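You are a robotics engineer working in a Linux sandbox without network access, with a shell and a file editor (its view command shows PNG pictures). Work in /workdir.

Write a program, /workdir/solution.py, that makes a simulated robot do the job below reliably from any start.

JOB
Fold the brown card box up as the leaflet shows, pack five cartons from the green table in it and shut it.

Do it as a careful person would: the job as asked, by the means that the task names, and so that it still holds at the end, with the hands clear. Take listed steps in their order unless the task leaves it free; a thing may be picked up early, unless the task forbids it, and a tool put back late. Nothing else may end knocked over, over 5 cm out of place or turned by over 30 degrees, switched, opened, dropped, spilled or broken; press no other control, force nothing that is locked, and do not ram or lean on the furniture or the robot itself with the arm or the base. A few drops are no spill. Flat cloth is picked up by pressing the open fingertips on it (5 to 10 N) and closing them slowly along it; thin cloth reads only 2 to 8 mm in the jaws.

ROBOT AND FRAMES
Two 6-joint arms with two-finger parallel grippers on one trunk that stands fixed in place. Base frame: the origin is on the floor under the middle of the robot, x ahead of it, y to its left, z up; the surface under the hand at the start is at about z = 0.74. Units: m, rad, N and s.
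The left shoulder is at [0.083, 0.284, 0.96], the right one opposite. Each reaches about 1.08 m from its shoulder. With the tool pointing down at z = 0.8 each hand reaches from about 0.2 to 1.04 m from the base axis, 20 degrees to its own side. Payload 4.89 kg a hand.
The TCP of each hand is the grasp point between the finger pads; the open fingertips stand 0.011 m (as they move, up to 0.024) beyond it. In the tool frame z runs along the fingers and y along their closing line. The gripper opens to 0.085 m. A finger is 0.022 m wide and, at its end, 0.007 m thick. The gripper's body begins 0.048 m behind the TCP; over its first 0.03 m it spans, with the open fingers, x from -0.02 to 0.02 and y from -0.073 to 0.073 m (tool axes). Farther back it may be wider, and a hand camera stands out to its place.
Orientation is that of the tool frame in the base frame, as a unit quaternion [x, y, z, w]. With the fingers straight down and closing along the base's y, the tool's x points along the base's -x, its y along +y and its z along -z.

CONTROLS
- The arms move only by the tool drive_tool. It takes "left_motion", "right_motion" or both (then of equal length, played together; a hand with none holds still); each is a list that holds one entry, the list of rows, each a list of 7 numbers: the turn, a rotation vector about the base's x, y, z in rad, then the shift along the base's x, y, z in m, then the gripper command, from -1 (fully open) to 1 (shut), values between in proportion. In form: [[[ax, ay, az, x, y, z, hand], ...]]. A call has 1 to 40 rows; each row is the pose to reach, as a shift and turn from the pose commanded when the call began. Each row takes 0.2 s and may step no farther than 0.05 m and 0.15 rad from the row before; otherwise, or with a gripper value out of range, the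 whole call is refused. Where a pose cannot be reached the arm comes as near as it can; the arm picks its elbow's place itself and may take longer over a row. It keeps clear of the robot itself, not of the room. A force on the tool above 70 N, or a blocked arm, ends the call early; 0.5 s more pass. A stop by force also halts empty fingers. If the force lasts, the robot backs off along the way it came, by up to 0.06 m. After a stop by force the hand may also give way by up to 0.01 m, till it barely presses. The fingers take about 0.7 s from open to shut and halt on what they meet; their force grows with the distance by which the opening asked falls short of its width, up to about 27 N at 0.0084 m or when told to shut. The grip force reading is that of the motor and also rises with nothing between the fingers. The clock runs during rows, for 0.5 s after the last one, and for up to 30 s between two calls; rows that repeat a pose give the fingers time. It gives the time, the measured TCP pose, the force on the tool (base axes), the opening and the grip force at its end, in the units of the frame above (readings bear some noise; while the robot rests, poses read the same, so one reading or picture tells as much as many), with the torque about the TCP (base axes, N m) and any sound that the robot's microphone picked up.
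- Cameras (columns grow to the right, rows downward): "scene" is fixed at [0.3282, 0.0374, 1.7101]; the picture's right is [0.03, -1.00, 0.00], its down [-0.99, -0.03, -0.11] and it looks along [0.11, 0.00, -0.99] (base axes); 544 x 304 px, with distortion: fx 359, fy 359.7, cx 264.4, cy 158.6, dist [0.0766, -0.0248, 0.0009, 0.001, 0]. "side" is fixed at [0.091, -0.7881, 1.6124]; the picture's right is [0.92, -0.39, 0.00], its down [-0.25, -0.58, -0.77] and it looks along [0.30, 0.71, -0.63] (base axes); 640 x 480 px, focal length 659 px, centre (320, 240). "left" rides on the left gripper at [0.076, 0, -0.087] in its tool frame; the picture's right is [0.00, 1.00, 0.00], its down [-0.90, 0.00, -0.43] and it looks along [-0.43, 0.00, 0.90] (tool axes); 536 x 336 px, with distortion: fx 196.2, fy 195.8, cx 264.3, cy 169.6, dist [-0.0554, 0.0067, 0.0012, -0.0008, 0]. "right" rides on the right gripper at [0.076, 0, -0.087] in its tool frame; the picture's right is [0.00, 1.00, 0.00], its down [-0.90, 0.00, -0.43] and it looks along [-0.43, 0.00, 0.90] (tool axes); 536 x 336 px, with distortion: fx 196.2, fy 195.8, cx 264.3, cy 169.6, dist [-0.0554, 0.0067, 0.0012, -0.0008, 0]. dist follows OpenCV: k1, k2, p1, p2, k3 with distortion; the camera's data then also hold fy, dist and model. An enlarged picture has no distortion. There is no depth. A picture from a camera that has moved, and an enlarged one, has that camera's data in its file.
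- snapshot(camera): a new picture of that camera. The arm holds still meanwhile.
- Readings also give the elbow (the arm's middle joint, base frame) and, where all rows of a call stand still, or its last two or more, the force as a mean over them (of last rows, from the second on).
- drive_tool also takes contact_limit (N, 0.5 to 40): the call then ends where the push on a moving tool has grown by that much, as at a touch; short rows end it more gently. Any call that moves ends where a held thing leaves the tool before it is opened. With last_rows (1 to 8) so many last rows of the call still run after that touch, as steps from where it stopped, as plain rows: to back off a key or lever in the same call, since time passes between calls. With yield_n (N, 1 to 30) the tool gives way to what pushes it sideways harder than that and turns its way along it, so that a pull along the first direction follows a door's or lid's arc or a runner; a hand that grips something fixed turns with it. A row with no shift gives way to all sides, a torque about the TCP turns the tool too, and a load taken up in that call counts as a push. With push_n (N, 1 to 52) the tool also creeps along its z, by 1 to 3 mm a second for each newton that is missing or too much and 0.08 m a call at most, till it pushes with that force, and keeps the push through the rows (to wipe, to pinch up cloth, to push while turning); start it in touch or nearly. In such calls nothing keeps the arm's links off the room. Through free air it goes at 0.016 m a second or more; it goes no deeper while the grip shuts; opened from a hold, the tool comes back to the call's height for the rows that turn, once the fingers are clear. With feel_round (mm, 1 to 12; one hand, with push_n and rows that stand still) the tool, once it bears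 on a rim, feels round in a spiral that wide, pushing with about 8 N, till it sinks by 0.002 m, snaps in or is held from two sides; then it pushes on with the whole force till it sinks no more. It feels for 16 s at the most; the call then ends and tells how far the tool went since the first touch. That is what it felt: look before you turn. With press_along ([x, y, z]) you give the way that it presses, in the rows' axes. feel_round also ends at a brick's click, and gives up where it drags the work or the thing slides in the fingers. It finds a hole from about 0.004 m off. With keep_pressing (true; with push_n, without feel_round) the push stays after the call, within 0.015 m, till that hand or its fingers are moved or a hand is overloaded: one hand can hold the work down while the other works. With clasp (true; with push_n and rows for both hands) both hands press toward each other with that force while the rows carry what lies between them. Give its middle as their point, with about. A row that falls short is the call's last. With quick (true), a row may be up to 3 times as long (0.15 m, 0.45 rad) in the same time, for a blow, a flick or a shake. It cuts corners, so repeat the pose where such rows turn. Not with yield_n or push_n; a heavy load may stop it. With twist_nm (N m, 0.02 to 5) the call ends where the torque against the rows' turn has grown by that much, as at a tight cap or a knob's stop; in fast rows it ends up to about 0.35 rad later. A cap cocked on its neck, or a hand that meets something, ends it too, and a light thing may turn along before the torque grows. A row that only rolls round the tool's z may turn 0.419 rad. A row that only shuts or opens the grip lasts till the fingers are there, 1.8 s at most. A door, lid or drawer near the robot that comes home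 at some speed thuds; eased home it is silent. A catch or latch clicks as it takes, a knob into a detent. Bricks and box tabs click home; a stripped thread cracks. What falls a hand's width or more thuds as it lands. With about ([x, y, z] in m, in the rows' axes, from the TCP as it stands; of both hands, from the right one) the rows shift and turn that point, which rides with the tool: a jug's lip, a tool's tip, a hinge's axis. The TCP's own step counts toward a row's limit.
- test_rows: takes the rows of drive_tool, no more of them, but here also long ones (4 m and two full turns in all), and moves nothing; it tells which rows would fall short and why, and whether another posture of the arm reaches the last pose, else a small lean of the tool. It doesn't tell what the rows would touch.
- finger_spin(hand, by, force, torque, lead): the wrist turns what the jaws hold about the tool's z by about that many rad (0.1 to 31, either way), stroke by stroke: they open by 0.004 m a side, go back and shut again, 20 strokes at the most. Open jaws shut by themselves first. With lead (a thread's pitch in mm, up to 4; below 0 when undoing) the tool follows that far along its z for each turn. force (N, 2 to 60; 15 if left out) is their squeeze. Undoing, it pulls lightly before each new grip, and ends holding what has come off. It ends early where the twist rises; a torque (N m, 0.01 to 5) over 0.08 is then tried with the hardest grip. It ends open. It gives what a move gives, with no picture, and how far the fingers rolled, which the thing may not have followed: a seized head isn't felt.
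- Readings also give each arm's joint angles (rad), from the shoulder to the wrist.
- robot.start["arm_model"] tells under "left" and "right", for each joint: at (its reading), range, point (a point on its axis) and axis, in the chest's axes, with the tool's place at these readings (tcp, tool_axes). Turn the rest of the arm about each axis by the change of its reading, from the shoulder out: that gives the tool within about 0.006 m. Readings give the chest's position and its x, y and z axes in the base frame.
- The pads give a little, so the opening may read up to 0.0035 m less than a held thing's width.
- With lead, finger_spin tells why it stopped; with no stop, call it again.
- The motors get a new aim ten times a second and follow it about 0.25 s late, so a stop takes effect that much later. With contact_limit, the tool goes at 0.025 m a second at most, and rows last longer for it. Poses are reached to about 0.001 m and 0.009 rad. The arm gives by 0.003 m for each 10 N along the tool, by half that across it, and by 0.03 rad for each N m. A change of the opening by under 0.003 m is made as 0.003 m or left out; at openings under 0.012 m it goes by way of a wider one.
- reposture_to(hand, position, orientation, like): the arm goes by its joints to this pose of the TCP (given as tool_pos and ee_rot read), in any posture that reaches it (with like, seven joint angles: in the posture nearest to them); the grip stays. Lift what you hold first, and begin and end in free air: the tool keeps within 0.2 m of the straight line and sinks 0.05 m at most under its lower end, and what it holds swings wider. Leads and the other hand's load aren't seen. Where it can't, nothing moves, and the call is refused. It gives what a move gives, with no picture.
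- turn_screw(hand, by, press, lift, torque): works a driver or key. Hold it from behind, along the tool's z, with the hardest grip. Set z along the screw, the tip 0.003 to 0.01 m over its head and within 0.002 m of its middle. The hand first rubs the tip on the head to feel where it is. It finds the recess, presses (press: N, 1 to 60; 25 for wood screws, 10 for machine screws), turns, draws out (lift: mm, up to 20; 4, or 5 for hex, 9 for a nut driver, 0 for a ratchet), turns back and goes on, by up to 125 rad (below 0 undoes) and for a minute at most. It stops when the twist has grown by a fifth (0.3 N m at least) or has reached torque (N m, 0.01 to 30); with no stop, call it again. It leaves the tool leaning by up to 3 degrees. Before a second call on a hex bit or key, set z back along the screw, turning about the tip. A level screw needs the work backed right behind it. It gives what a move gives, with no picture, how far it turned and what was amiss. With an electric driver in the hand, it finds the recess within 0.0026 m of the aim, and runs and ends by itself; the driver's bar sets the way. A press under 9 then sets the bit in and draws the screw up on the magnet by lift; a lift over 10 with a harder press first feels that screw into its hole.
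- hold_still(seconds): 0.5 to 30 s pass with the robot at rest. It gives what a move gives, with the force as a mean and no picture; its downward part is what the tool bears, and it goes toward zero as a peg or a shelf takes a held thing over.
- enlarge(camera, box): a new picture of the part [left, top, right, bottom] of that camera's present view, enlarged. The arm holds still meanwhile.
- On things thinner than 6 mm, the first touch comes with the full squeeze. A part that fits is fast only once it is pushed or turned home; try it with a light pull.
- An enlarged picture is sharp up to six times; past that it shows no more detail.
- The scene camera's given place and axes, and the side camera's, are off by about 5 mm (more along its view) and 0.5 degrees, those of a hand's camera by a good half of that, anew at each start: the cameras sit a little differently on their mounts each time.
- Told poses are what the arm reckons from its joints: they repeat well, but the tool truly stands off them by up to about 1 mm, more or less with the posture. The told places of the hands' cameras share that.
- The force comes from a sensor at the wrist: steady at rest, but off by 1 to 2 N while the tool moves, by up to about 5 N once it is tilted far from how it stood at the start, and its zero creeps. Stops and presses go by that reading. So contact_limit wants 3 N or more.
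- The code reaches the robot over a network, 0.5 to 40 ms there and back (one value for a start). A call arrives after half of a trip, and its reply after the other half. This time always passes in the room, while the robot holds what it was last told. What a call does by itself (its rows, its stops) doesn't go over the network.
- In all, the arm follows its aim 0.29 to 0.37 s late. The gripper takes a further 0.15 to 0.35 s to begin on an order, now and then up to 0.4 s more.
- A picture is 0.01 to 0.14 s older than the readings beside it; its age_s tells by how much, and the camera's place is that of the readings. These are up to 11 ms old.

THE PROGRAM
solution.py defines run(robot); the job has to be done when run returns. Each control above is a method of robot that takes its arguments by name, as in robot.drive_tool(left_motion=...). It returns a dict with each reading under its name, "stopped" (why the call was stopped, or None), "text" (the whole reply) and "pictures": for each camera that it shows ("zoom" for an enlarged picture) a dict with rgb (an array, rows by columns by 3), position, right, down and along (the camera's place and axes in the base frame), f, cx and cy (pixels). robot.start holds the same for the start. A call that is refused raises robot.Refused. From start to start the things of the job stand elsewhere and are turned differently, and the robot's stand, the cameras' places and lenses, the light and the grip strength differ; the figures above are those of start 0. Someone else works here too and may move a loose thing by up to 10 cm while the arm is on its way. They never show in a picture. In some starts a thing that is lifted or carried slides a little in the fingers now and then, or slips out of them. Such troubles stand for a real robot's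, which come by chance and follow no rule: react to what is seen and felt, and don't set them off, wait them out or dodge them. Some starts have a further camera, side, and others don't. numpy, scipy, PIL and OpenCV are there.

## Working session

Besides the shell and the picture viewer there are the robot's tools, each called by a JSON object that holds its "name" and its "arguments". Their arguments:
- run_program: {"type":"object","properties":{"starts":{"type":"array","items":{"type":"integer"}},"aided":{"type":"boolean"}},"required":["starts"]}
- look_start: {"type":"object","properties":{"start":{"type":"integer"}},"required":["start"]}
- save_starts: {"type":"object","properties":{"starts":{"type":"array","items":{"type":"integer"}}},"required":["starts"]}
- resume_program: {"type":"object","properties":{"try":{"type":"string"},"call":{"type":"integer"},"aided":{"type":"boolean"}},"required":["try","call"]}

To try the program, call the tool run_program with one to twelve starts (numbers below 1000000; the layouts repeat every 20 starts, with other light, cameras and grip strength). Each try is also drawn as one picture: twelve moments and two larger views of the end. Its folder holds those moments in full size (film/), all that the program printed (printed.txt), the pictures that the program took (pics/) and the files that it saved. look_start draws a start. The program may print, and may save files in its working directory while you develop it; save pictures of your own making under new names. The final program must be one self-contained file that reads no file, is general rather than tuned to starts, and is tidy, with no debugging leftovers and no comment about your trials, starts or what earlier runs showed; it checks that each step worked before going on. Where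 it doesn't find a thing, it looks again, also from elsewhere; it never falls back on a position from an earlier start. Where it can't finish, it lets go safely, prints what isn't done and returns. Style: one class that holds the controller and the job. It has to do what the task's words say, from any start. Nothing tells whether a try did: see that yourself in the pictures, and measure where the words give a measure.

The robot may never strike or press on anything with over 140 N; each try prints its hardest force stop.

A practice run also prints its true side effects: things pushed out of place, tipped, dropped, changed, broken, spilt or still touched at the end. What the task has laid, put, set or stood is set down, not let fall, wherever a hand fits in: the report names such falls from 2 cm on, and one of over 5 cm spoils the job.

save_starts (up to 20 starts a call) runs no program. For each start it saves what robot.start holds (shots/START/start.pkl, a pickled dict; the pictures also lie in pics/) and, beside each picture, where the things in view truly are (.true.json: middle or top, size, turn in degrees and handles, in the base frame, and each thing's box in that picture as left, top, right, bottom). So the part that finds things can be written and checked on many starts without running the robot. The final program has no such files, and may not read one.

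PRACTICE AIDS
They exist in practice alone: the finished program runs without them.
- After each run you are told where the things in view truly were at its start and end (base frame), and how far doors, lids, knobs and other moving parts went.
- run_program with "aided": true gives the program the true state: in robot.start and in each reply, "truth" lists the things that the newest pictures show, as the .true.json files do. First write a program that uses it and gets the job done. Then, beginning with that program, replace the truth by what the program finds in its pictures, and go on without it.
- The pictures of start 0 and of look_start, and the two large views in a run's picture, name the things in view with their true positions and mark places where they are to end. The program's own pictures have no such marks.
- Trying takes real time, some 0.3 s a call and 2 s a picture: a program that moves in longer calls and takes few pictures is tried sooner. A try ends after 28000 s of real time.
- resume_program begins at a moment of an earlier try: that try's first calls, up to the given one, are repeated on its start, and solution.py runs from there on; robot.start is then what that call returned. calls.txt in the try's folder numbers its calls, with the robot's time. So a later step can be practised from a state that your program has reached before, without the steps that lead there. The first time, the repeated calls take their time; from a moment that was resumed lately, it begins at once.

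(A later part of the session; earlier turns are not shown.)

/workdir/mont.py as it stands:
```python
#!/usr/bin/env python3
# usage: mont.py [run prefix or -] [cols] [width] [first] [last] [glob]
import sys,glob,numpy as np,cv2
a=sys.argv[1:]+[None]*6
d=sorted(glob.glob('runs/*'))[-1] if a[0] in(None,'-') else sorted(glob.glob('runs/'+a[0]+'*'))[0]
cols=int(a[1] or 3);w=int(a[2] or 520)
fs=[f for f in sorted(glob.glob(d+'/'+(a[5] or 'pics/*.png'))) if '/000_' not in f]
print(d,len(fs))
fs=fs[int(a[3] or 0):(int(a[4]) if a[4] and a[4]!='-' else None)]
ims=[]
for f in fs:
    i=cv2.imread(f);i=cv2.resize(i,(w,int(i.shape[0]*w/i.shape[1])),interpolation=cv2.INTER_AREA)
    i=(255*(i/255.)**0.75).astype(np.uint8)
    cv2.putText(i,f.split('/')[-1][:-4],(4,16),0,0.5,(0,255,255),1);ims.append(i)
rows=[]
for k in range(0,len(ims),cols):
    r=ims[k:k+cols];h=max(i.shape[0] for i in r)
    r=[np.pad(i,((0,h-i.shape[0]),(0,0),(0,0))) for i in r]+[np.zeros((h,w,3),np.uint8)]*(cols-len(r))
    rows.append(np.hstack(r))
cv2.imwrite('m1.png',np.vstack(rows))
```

```bash
cd /workdir; ./lg | grep -v -e 'press |' -e '[0-9]  |' -e grip -e travel | cut -c1-200; ./mont.py - 3 400 10 - 'pics/*zoom.png'; tail -1 runs/032*/calls.txt
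```

```text
frame [535.7 -40.3] 89.25
#4 t=364 edge |l [86 163 3] e[2.6 0.1 1.9] F[9.1 0.1 1.8] w85.5 |r F[-7 -6 38]
#5 t=365 edge+ |l [86 163 4] e[3.6 0.1 2.4] F[13.2 0.3 1.0] w85.5 |r F[-8 -6 38]
#7 t=370 lifted |l [83 163 18] e[2.4 0.1 1.5] F[10.1 -0.3 0.8] w85.5 |r F[-7 -6 38]
shift -1.2353246252165093
#9 t=376 edge2 |l [86 163 4] e[3.4 -0.3 1.3] F[10.7 0.1 1.4] w85.5 |r F[-7 -6 38]
#10 t=379 lift2 |l [81 163 18] e[1.6 -0.1 0.9] F[6.7 -0.1 -0.6] w85.1 |r F[-7 -6 38]
#11 t=381 lift3 |l [74 163 27] e[2.3 -0.0 1.7] F[7.1 -0.0 2.5] w85.1 |r F[-7 -5 38]
#12 t=384 over |l [72 163 18] F[3.8 -0.6 2.4] w55.9 |r F[-7 -5 38]
     ('[0 0 2]', -1.0, 0) iw=94 lbe=89 ls=89 rbe=88 rlw=78
#17 t=394 crease |l [70 163 11] F[3.6 -0.5 3.3] w0.0 |r F[-6 -5 38]
     ('[0 0 2]', -1.0, 0) iw=94 lbe=89 ls=89 rbe=88 rlw=164
#20 t=405 back |l [112 163 45] F[0.7 -0.8 0.6] w0.0 |r F[-6 -5 38]
     ('[0 0 2]', -1.0, 0) iw=94 lbe=89 ls=89 rbe=88 rlw=97
#25 t=415 edge |l [-86 162 3] e[-2.1 -0.5 1.9] F[-5.5 -0.3 8.1] w85.5 |r F[-7 -4 35]
#26 t=416 edge+ |l [-86 162 3] e[-3.9 -0.5 1.8] F[-9.1 -0.9 7.2] w85.5 |r F[-7 -4 35]
#27 t=417 edge+ |l [-85 163 3] e[-4.2 -0.4 1.6] F[-11.0 -1.0 7.6] w85.5 |r F[-6 -3 35]
#29 t=422 lifted |l [-82 163 14] e[-3.4 0.2 -1.6] F[-7.0 1.9 -1.2] w85.5 |r F[-3 -3 34]
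shift -2.603094896922121
#31 t=426 edge2 |l [-84 163 3] e[-3.0 -0.0 0.8] F[-6.6 -1.1 4.2] w85.1 |r F[-3 -3 35]
#32 t=429 lift2 |l [-81 163 17] e[-2.3 0.0 -1.0] F[-4.5 -1.1 -1.7] w85.1 |r F[-3 -3 34]
#33 t=432 lift3 |l [-74 163 26] e[-3.5 0.1 0.6] F[-7.6 1.0 3.2] w85.5 |r F[-3 -3 34]
#34 t=435 over |l [-70 163 17] F[-1.8 0.9 1.2] w55.5 |r F[-2 -2 34]
     ('[1 1 2]', -1.0, 0) iw=94 lbe=89 llw=76 rbe=88 rlw=97 rs=89
#38 t=444 crease |l [-68 163 11] e[-0.5 0.3 1.3] F[-1.1 -0.1 2.5] w0.0 |r F[-2 -2 34]
     ('[1 1 2]', -1.0, 0) iw=94 lbe=89 llw=162 rbe=88 rlw=97 rs=89
#41 t=456 back |l [-111 163 45] F[1.0 -0.2 -0.2] w0.0 |r F[-2 -2 34]
     ('[1 1 2]', -1.0, 0) iw=94 lbe=89 llw=96 rbe=88 rlw=97 rs=89
#46 t=467 edge |l [-0 193 3] e[-0.1 2.8 1.9] F[0.3 8.2 4.3] w85.5 |r F[-7 -2 36]
#47 t=468 edge+ |l [0 193 3] e[0.0 3.8 1.8] F[-0.4 12.0 5.0] w85.5 |r F[-7 -2 36]
#49 t=473 lifted |l [0 192 16] e[0.1 4.6 -0.4] F[0.6 14.1 0.3] w85.5 |r F[-7 -5 37]
shift -1.1002504651058693
#51 t=477 edge2 |l [0 193 3] e[0.0 3.5 0.5] F[0.7 11.8 1.8] w85.5 |r F[-7 -5 36]
#52 t=480 lift2 |l [0 192 18] e[0.0 5.1 0.2] F[1.0 14.8 0.5] w85.5 |r F[-7 -6 37]
#53 t=483 lift3 |l [1 182 28] e[0.6 3.1 1.3] F[1.0 10.5 3.9] w85.5 |r F[-6 -7 36]
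#54 t=486 over |l [0 179 19] e[0.3 1.1 1.3] F[1.4 3.9 2.8] w55.9 |r F[-6 -7 37]
     ('[1 -1 2]', -1.0, 0) lbe=89 llw=96 ls=89 flap=76 rbe=88 rlw=97 rs=89
#58 t=495 crease |l [0 196 27] e[-0.1 1.3 0.5] F[1.3 5.5 0.6] w0.0 |r F[-6 -7 37]
     ('[1 -1 1]', -1.0, 0) lbe=89 llw=96 ls=89 lid=7 flap=118 rbe=88 rlw=97 rs=89
#61 t=504 back |l [0 218 46] F[0.7 -0.6 0.0] w0.0 |r F[-5 -7 36]
     ('[1 -1 2]', -1.0, 0) lbe=89 llw=96 ls=89 flap=68 rbe=88 rlw=97 rs=89
#67 t=514 pinch |l [0 207 20] F[0.8 -0.3 -0.1] w2.7 |r F[-5 -1 28]
#68 t=518 raise |l [0 121 144] F[0.8 2.6 1.1] w3.0 |r F[-3 -2 28]
     ('[2 0 2]', -1.0, 1) fw=90 iw=94 llw=96 ls=89 lid=13 flap=52 rlw=97 rs=89 wt=85
#71 t=525 down |l [0 169 107] F[-0.0 1.5 1.8] w2.7 |r F[-2 -3 27]
     ('[2 0 1]', -1.0, 0) fw=89 iw=94 llw=96 ls=89 lid=4 flap=59 rlw=97 rs=89 wt=85
     ('[2 0 2]', -1.0, 0) bw=23 fw=89 iw=94 lbe=89 ls=89 flap=60 rbe=88 rs=89 wt=85
frame [537.9 -40.1] 88.9
     ('[0 0 2]', -1.0, 0) bw=23 fw=89 iw=94 llw=96 ls=89 flap=60 rlw=97 wt=85
#84 t=550 set |l [-62 4 13] F[0.7 -0.6 0.7] w22.8
#91 t=570 set |l [-23 4 13] F[0.8 -0.1 0.2] w22.8
#98 t=591 set |l [1 4 14] F[1.6 -0.1 -0.2] w22.8
#105 t=611 set |r [23 4 13] F[1.4 -0.7 -0.1] w22.8
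#112 t=632 set |r [62 4 14] F[1.2 -0.4 0.9] w22.8
frame [537.9 -40.1] 88.9
     ('[0 0 1]', -1.0, 0) bw=23 fw=89 iw=94 llw=96 ls=89 flap=60 rlw=97 wt=85
runs/032_start14 15
279 640.9 s enlarge
```

View /workdir/m1.png

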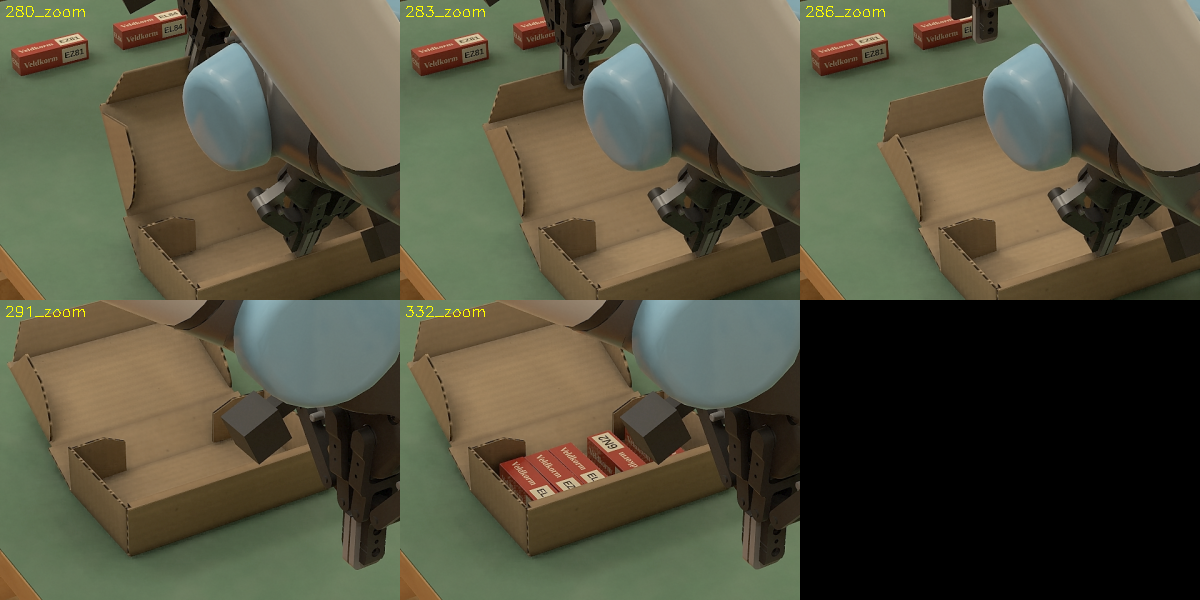

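```bash
cd /workdir && ls && cat core.py
```

```text
core.py
e1.py
e10.py
e11.py
e12.py
e13.py
e14.py
e2.py
e3.py
e4.py
e5.py
e6.py
e7.py
e8.py
e9.py
geo0.py
lg
lib.py
m1.png
m2.png
mk.sh
mont.py
ops.py
ortho.npy
ortho0.py
pics
runs
shots
solution.py
start0
top0.py
import re, numpy as np, pickle, time, cv2
from scipy.spatial.transform import Rotation as Rot
_f = open('log.txt', 'w')
def log(*a): _f.write(' '.join(map(str, a))+'\n'); _f.flush()
def fm(v, n=1): return '['+' '.join(f'{x:.{n}f}' for x in v)+']'
HANDS = ('left', 'right')
UP = np.array([0., 0., 1.]); A = np.array([1., 0., 0.]); V = np.array([0., 1., 0.])
DOWN_TOOL = Rot.from_quat([0, 1, 0, 0])
def unit(v): return np.asarray(v, float)/np.linalg.norm(v)
def sind(a): return np.sin(np.radians(a))
def cosd(a): return np.cos(np.radians(a))
def wrap(a): return (a+np.pi) % (2*np.pi)-np.pi
def tip_reach(w): return np.sqrt(57.2**2-(w/2-6)**2)-33.0
class Failed(Exception): pass

class Core:
    """Lengths in mm. Poses are (TCP position, rotation, jaw opening) in the base frame."""
    def __init__(s, robot):
        s.robot = robot; s.last = robot.start; s.cmd = {}; s.n = 0; s.T = {}; s.cams = dict(robot.start['pictures'])
        for h in HANDS: s.cmd[h] = s.measured(h)+(min(85, s.last[h+'_gripper_width']*1e3),)
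        s.aim = dict(s.cmd); s.table = 739.7; s.origin = np.array([0, 0, s.table]); s.axes = np.eye(3)
        s.upd(robot.start)
    def measured(s, h): return np.array(s.last[h+'_tool_pos'])*1e3, Rot.from_quat(s.last[h+'_ee_rot'])
    def force(s, h): return np.array(s.last[h+'_wrist_force'])@s.axes
    def W(s, p): return s.origin+s.axes@np.asarray(p, float)
    def L(s, p): return (p-s.origin)@s.axes
    def arm_dir(s, h, p):
        k = 1 if h == 'left' else -1; d = p[:2]-[60, 420*k]
        return np.arctan2(d[1], d[0])+k*np.arcsin(min(1, 134/np.linalg.norm(d)))
    def rot(s, cam, lean=(0, 0, 0), deg=0):
        """Tool whose camera stands toward cam and whose wrist leans toward lean (work frame)."""
        c = s.axes@np.asarray(cam, float); R = Rot.from_euler('z', np.arctan2(c[1], c[0])-np.pi)*DOWN_TOOL
        if deg: R = Rot.from_rotvec(np.cross(UP, unit(s.axes@np.asarray(lean, float)))*np.radians(deg))*R
        return R
    def at(s, p, R, w=0., finger=None):
        """Pose that puts the fingertips' middle, or the pad edge of the finger on that side, at p."""
        y = 0 if finger is None else np.sign(R.apply([0, 1, 0])@(s.axes@np.asarray(finger, float)))*w/2
        return s.W(p)-R.apply([0, y, tip_reach(w)]), R, w
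    def where(s, h, finger=None):
        p, R = s.measured(h); w = s.last[h+'_gripper_width']*1e3
        y = 0 if finger is None else np.sign(R.apply([0, 1, 0])@(s.axes@np.asarray(finger, float)))*w/2
        return s.L(p+R.apply([0, y, tip_reach(w)]))
    def split(s, h, p, R):
        z = -R.apply(UP); ax = np.cross(UP, z); n = np.linalg.norm(ax)
        tilt = ax/n*np.arctan2(n, z[2]) if n > 1e-9 else np.zeros(3)
        x = -(Rot.from_rotvec(-tilt)*R).apply(A); d = s.arm_dir(h, p)
        return tilt, d+wrap(np.arctan2(x[1], x[0])-d)
    def roll(s, h, pose): return abs(s.split(h, *pose[:2])[1]-s.arm_dir(h, pose[0]))
    def go(s, ways, step=40., turn=0.13, tag='', wait=0, **kw):
        ways = {h: w if isinstance(w, list) else [w] for h, w in ways.items()}
        cur = {h: s.cmd[h] for h in ways}; rows = {h: [] for h in ways}
        for i in range(max(len(w) for w in ways.values())):
            tg = {h: w[min(i, len(w)-1)] for h, w in ways.items()}
            ends = {h: (s.split(h, *cur[h][:2]), s.split(h, *tg[h][:2])) for h in ways}
            k = max(1, *[int(np.ceil(max(np.linalg.norm(tg[h][0]-cur[h][0])/step, np.hypot(np.linalg.norm(b[0]-a[0]), b[1]-a[1])/turn)-1e-9)) for h, (a, b) in ends.items()])
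            for h, (a, b) in ends.items():
                for t in np.arange(1, k+1)/k:
                    R = Rot.from_rotvec(a[0]+(b[0]-a[0])*t)*Rot.from_euler('z', a[1]+(b[1]-a[1])*t)*DOWN_TOOL
                    rows[h].append((cur[h][0]+(tg[h][0]-cur[h][0])*t, R, tg[h][2]))
            cur = tg
        for h in ways: rows[h] += [rows[h][-1]]*int(round(wait/0.2))
        while rows[h]:
            part = {g: w[:40] for g, w in rows.items()}; n = len(part[h])
            part.update({g: [s.cmd[g]]*n for g in HANDS if g not in ways and s.aim[g] is not s.cmd[g]})
            args = {g+'_motion': [[[*map(float, (R*s.aim[g][1].inv()).as_rotvec()), *map(float, (p-s.aim[g][0])/1e3), float(np.clip(1-w/42.5, -1, 1))] for p, R, w in part[g]]] for g in part}
            s.last = r = s.robot.drive_tool(**args, **kw); s.n += 1
            for g in part: s.aim[g] = s.cmd[g] = part[g][-1]
            if r['stopped']:
                for g in HANDS: s.aim[g] = s.measured(g)+(s.cmd[g][2],)
                if 'left the tool' in r['stopped']: n = int(re.search(r'row (\d+)', r['stopped']).group(1))
                else:
                    for g in ways: s.cmd[g] = s.aim[g]
                    s.log(tag, ways)
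                    if 'contact_limit' in kw: return r
                    raise Failed('stopped')
            short = [g for g in HANDS if g+' hand out of reach' in r['text']]
            for g in short: s.aim[g] = s.cmd[g] = s.measured(g)+(s.cmd[g][2],)
            rows = {g: w[n:] for g, w in rows.items()}
            if not rows[h] or r['stopped'] or short: s.log(tag, ways)
            if short: raise Failed('out of reach')
        return r
    def shifted(s, h, d, w=None):
        p, R, w0 = s.cmd[h]; return p+s.axes@np.asarray(d, float), R, w0 if w is None else w
    def still(s, t):
        s.last = s.robot.hold_still(seconds=t); s.n += 1
    def travel(s, ways, z=110, tag='travel'):
        """Rise, cross at a safe height while the jaws take their opening, and come down to the poses."""
        out = {}; top = s.table+z+24; slow = max(abs(p[2]-s.cmd[h][2]) for h, p in ways.items()) > 10
        for h, (p, R, w) in ways.items():
            p0, R0, w0 = s.cmd[h]; a = np.r_[p0[:2], max(p0[2], top)]; b = np.r_[p[:2], max(p[2], top)]
            out[h] = [(a, R0, w0)]+[(b, R, w)]*(5 if slow else 1)+[(p+UP*min(d, b[2]-p[2]), R, w) for d in (36, 18, 6, 0)]
        return s.go(out, tag=tag)
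    def home(s, h, w=0.): return np.array([450., 380. if h == 'left' else -380., s.table+200]), DOWN_TOOL, w
    # ---- development aids
    def upd(s, r):
        if r.get('truth'):
            s.fresh = {t['name'][15:]: t for t in r['truth'] if t['name'].startswith('brown')}; s.T.update(s.fresh)
            s.cartons = [t for t in r['truth'] if t['name'] == 'carton']
    def log(s, tag, hands=HANDS):
        r = s.last; o = f"#{s.n} t={r['time_s']:.0f} {tag}"
        for h in HANDS:
            if h in hands:
                e = (s.measured(h)[0]-s.cmd[h][0])@s.axes
                o += f" |{h[0]} {fm(s.where(h),0)}"+(f" e{fm(e)}" if abs(e).max() > 1.2 else '')+f" F{fm(s.force(h))} w{r[h+'_gripper_width']*1e3:.1f}"
            elif np.linalg.norm(s.force(h)) > 2: o += f" |{h[0]} F{fm(s.force(h),0)}"
        if r['stopped']: o += ' STOP '+str(r['stopped'])[:150]
        extra = [l for l in r['text'].split('\n') if not l.startswith(('time_s', 'left_', 'right_', 'left joints', 'right joints', 'chest', 'stopped', 'stops so'))]
        if extra: o += ' TXT '+' / '.join(extra)[:300]
        log(o)
    def angles(s):
        b = s.fresh.get('')
        short = lambda k: {'lid': 'lid', 'lid flap': 'flap'}.get(k, ''.join(w[0] for w in k.split()))
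        log('    ', (fm(s.L(np.array(b['centre'])*1e3), 0), b['yaw'], b['tilt']) if b else None, ' '.join(f"{short(k)}={t['now']:.0f}" for k, t in sorted(s.fresh.items()) if 'now' in t and abs(t['now']) > 1.5))
    def zoom(s, cam='side', pt=(0, 0, 30), half=170):
        if cam not in s.cams: s.cams[cam] = s.robot.snapshot(camera=cam)['pictures'][cam]; s.n += 1
        p = s.cams[cam]; q = s.W(pt)/1e3-p['position']; d = q@p['along']
        x = p['cx']+p['f']*(q@p['right'])/d; y = p['cy']+p['f']*(q@p['down'])/d
        h, w = p['rgb'].shape[:2]; a = p['f']*half/1e3/d; b = a*h/w
        r = s.robot.enlarge(camera=cam, box=[int(max(0, x-a)), int(max(0, y-b)), int(min(w, x+a)), int(min(h, y+b))]); s.upd(r); s.n += 1
        s.angles()
        return r['pictures']['zoom']
    def true_frame(s, fresh=True):
        if fresh:
            r = s.robot.snapshot(camera='scene'); s.cams['scene'] = r['pictures']['scene']; s.upd(r); s.n += 1
        b = s.T['']; yaw = np.radians(b['yaw']); c = np.array(b['centre'][:2])*1e3
        P = {'': (0, 0), 'inside': (0, 1.7), 'left side': (-96.5, 0), 'right side': (96.5, 0), 'front wall': (0, -54.6), 'back wall': (0, 54.5)}
        if all(abs(s.fresh.get(k, {'now': 0})['now']) < 2 for k in ('back wall', 'lid')) and ('back wall' in s.fresh or 'lid' in s.fresh):
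            P.update({'lid': (0, 99.6), 'lid flap': (0, 198.5), 'left lid wing': (-92.2, 149.3), 'right lid wing': (92.2, 149.3)})
        pts = [(P[k], np.array(t.get('pivot', t.get('centre', t.get('top')))[:2])*1e3) for k, t in s.fresh.items() if k in P]
        if pts:
            m = np.array([complex(*a) for a, _ in pts]); o = np.array([complex(*b) for _, b in pts])
            yaw = np.angle(((m-m.mean()).conj()*(o-o.mean())).sum()+1e4*np.exp(1j*yaw)); c = (o-m*np.exp(1j*yaw)).mean(); c = np.array([c.real, c.imag])
        s.set_frame(c, yaw+np.pi/2)
    def set_frame(s, c, lid_dir):
        v = np.array([np.cos(lid_dir), np.sin(lid_dir), 0]); a = np.cross(v, UP); a *= np.sign(a[0])
        s.origin = np.r_[c, s.table]; s.axes = np.array([a, v, UP]).T
        s.Lh, s.Fh = HANDS if v[1] > 0 else HANDS[::-1]
        log('frame', fm(c), round(np.degrees(lid_dir), 2))
```

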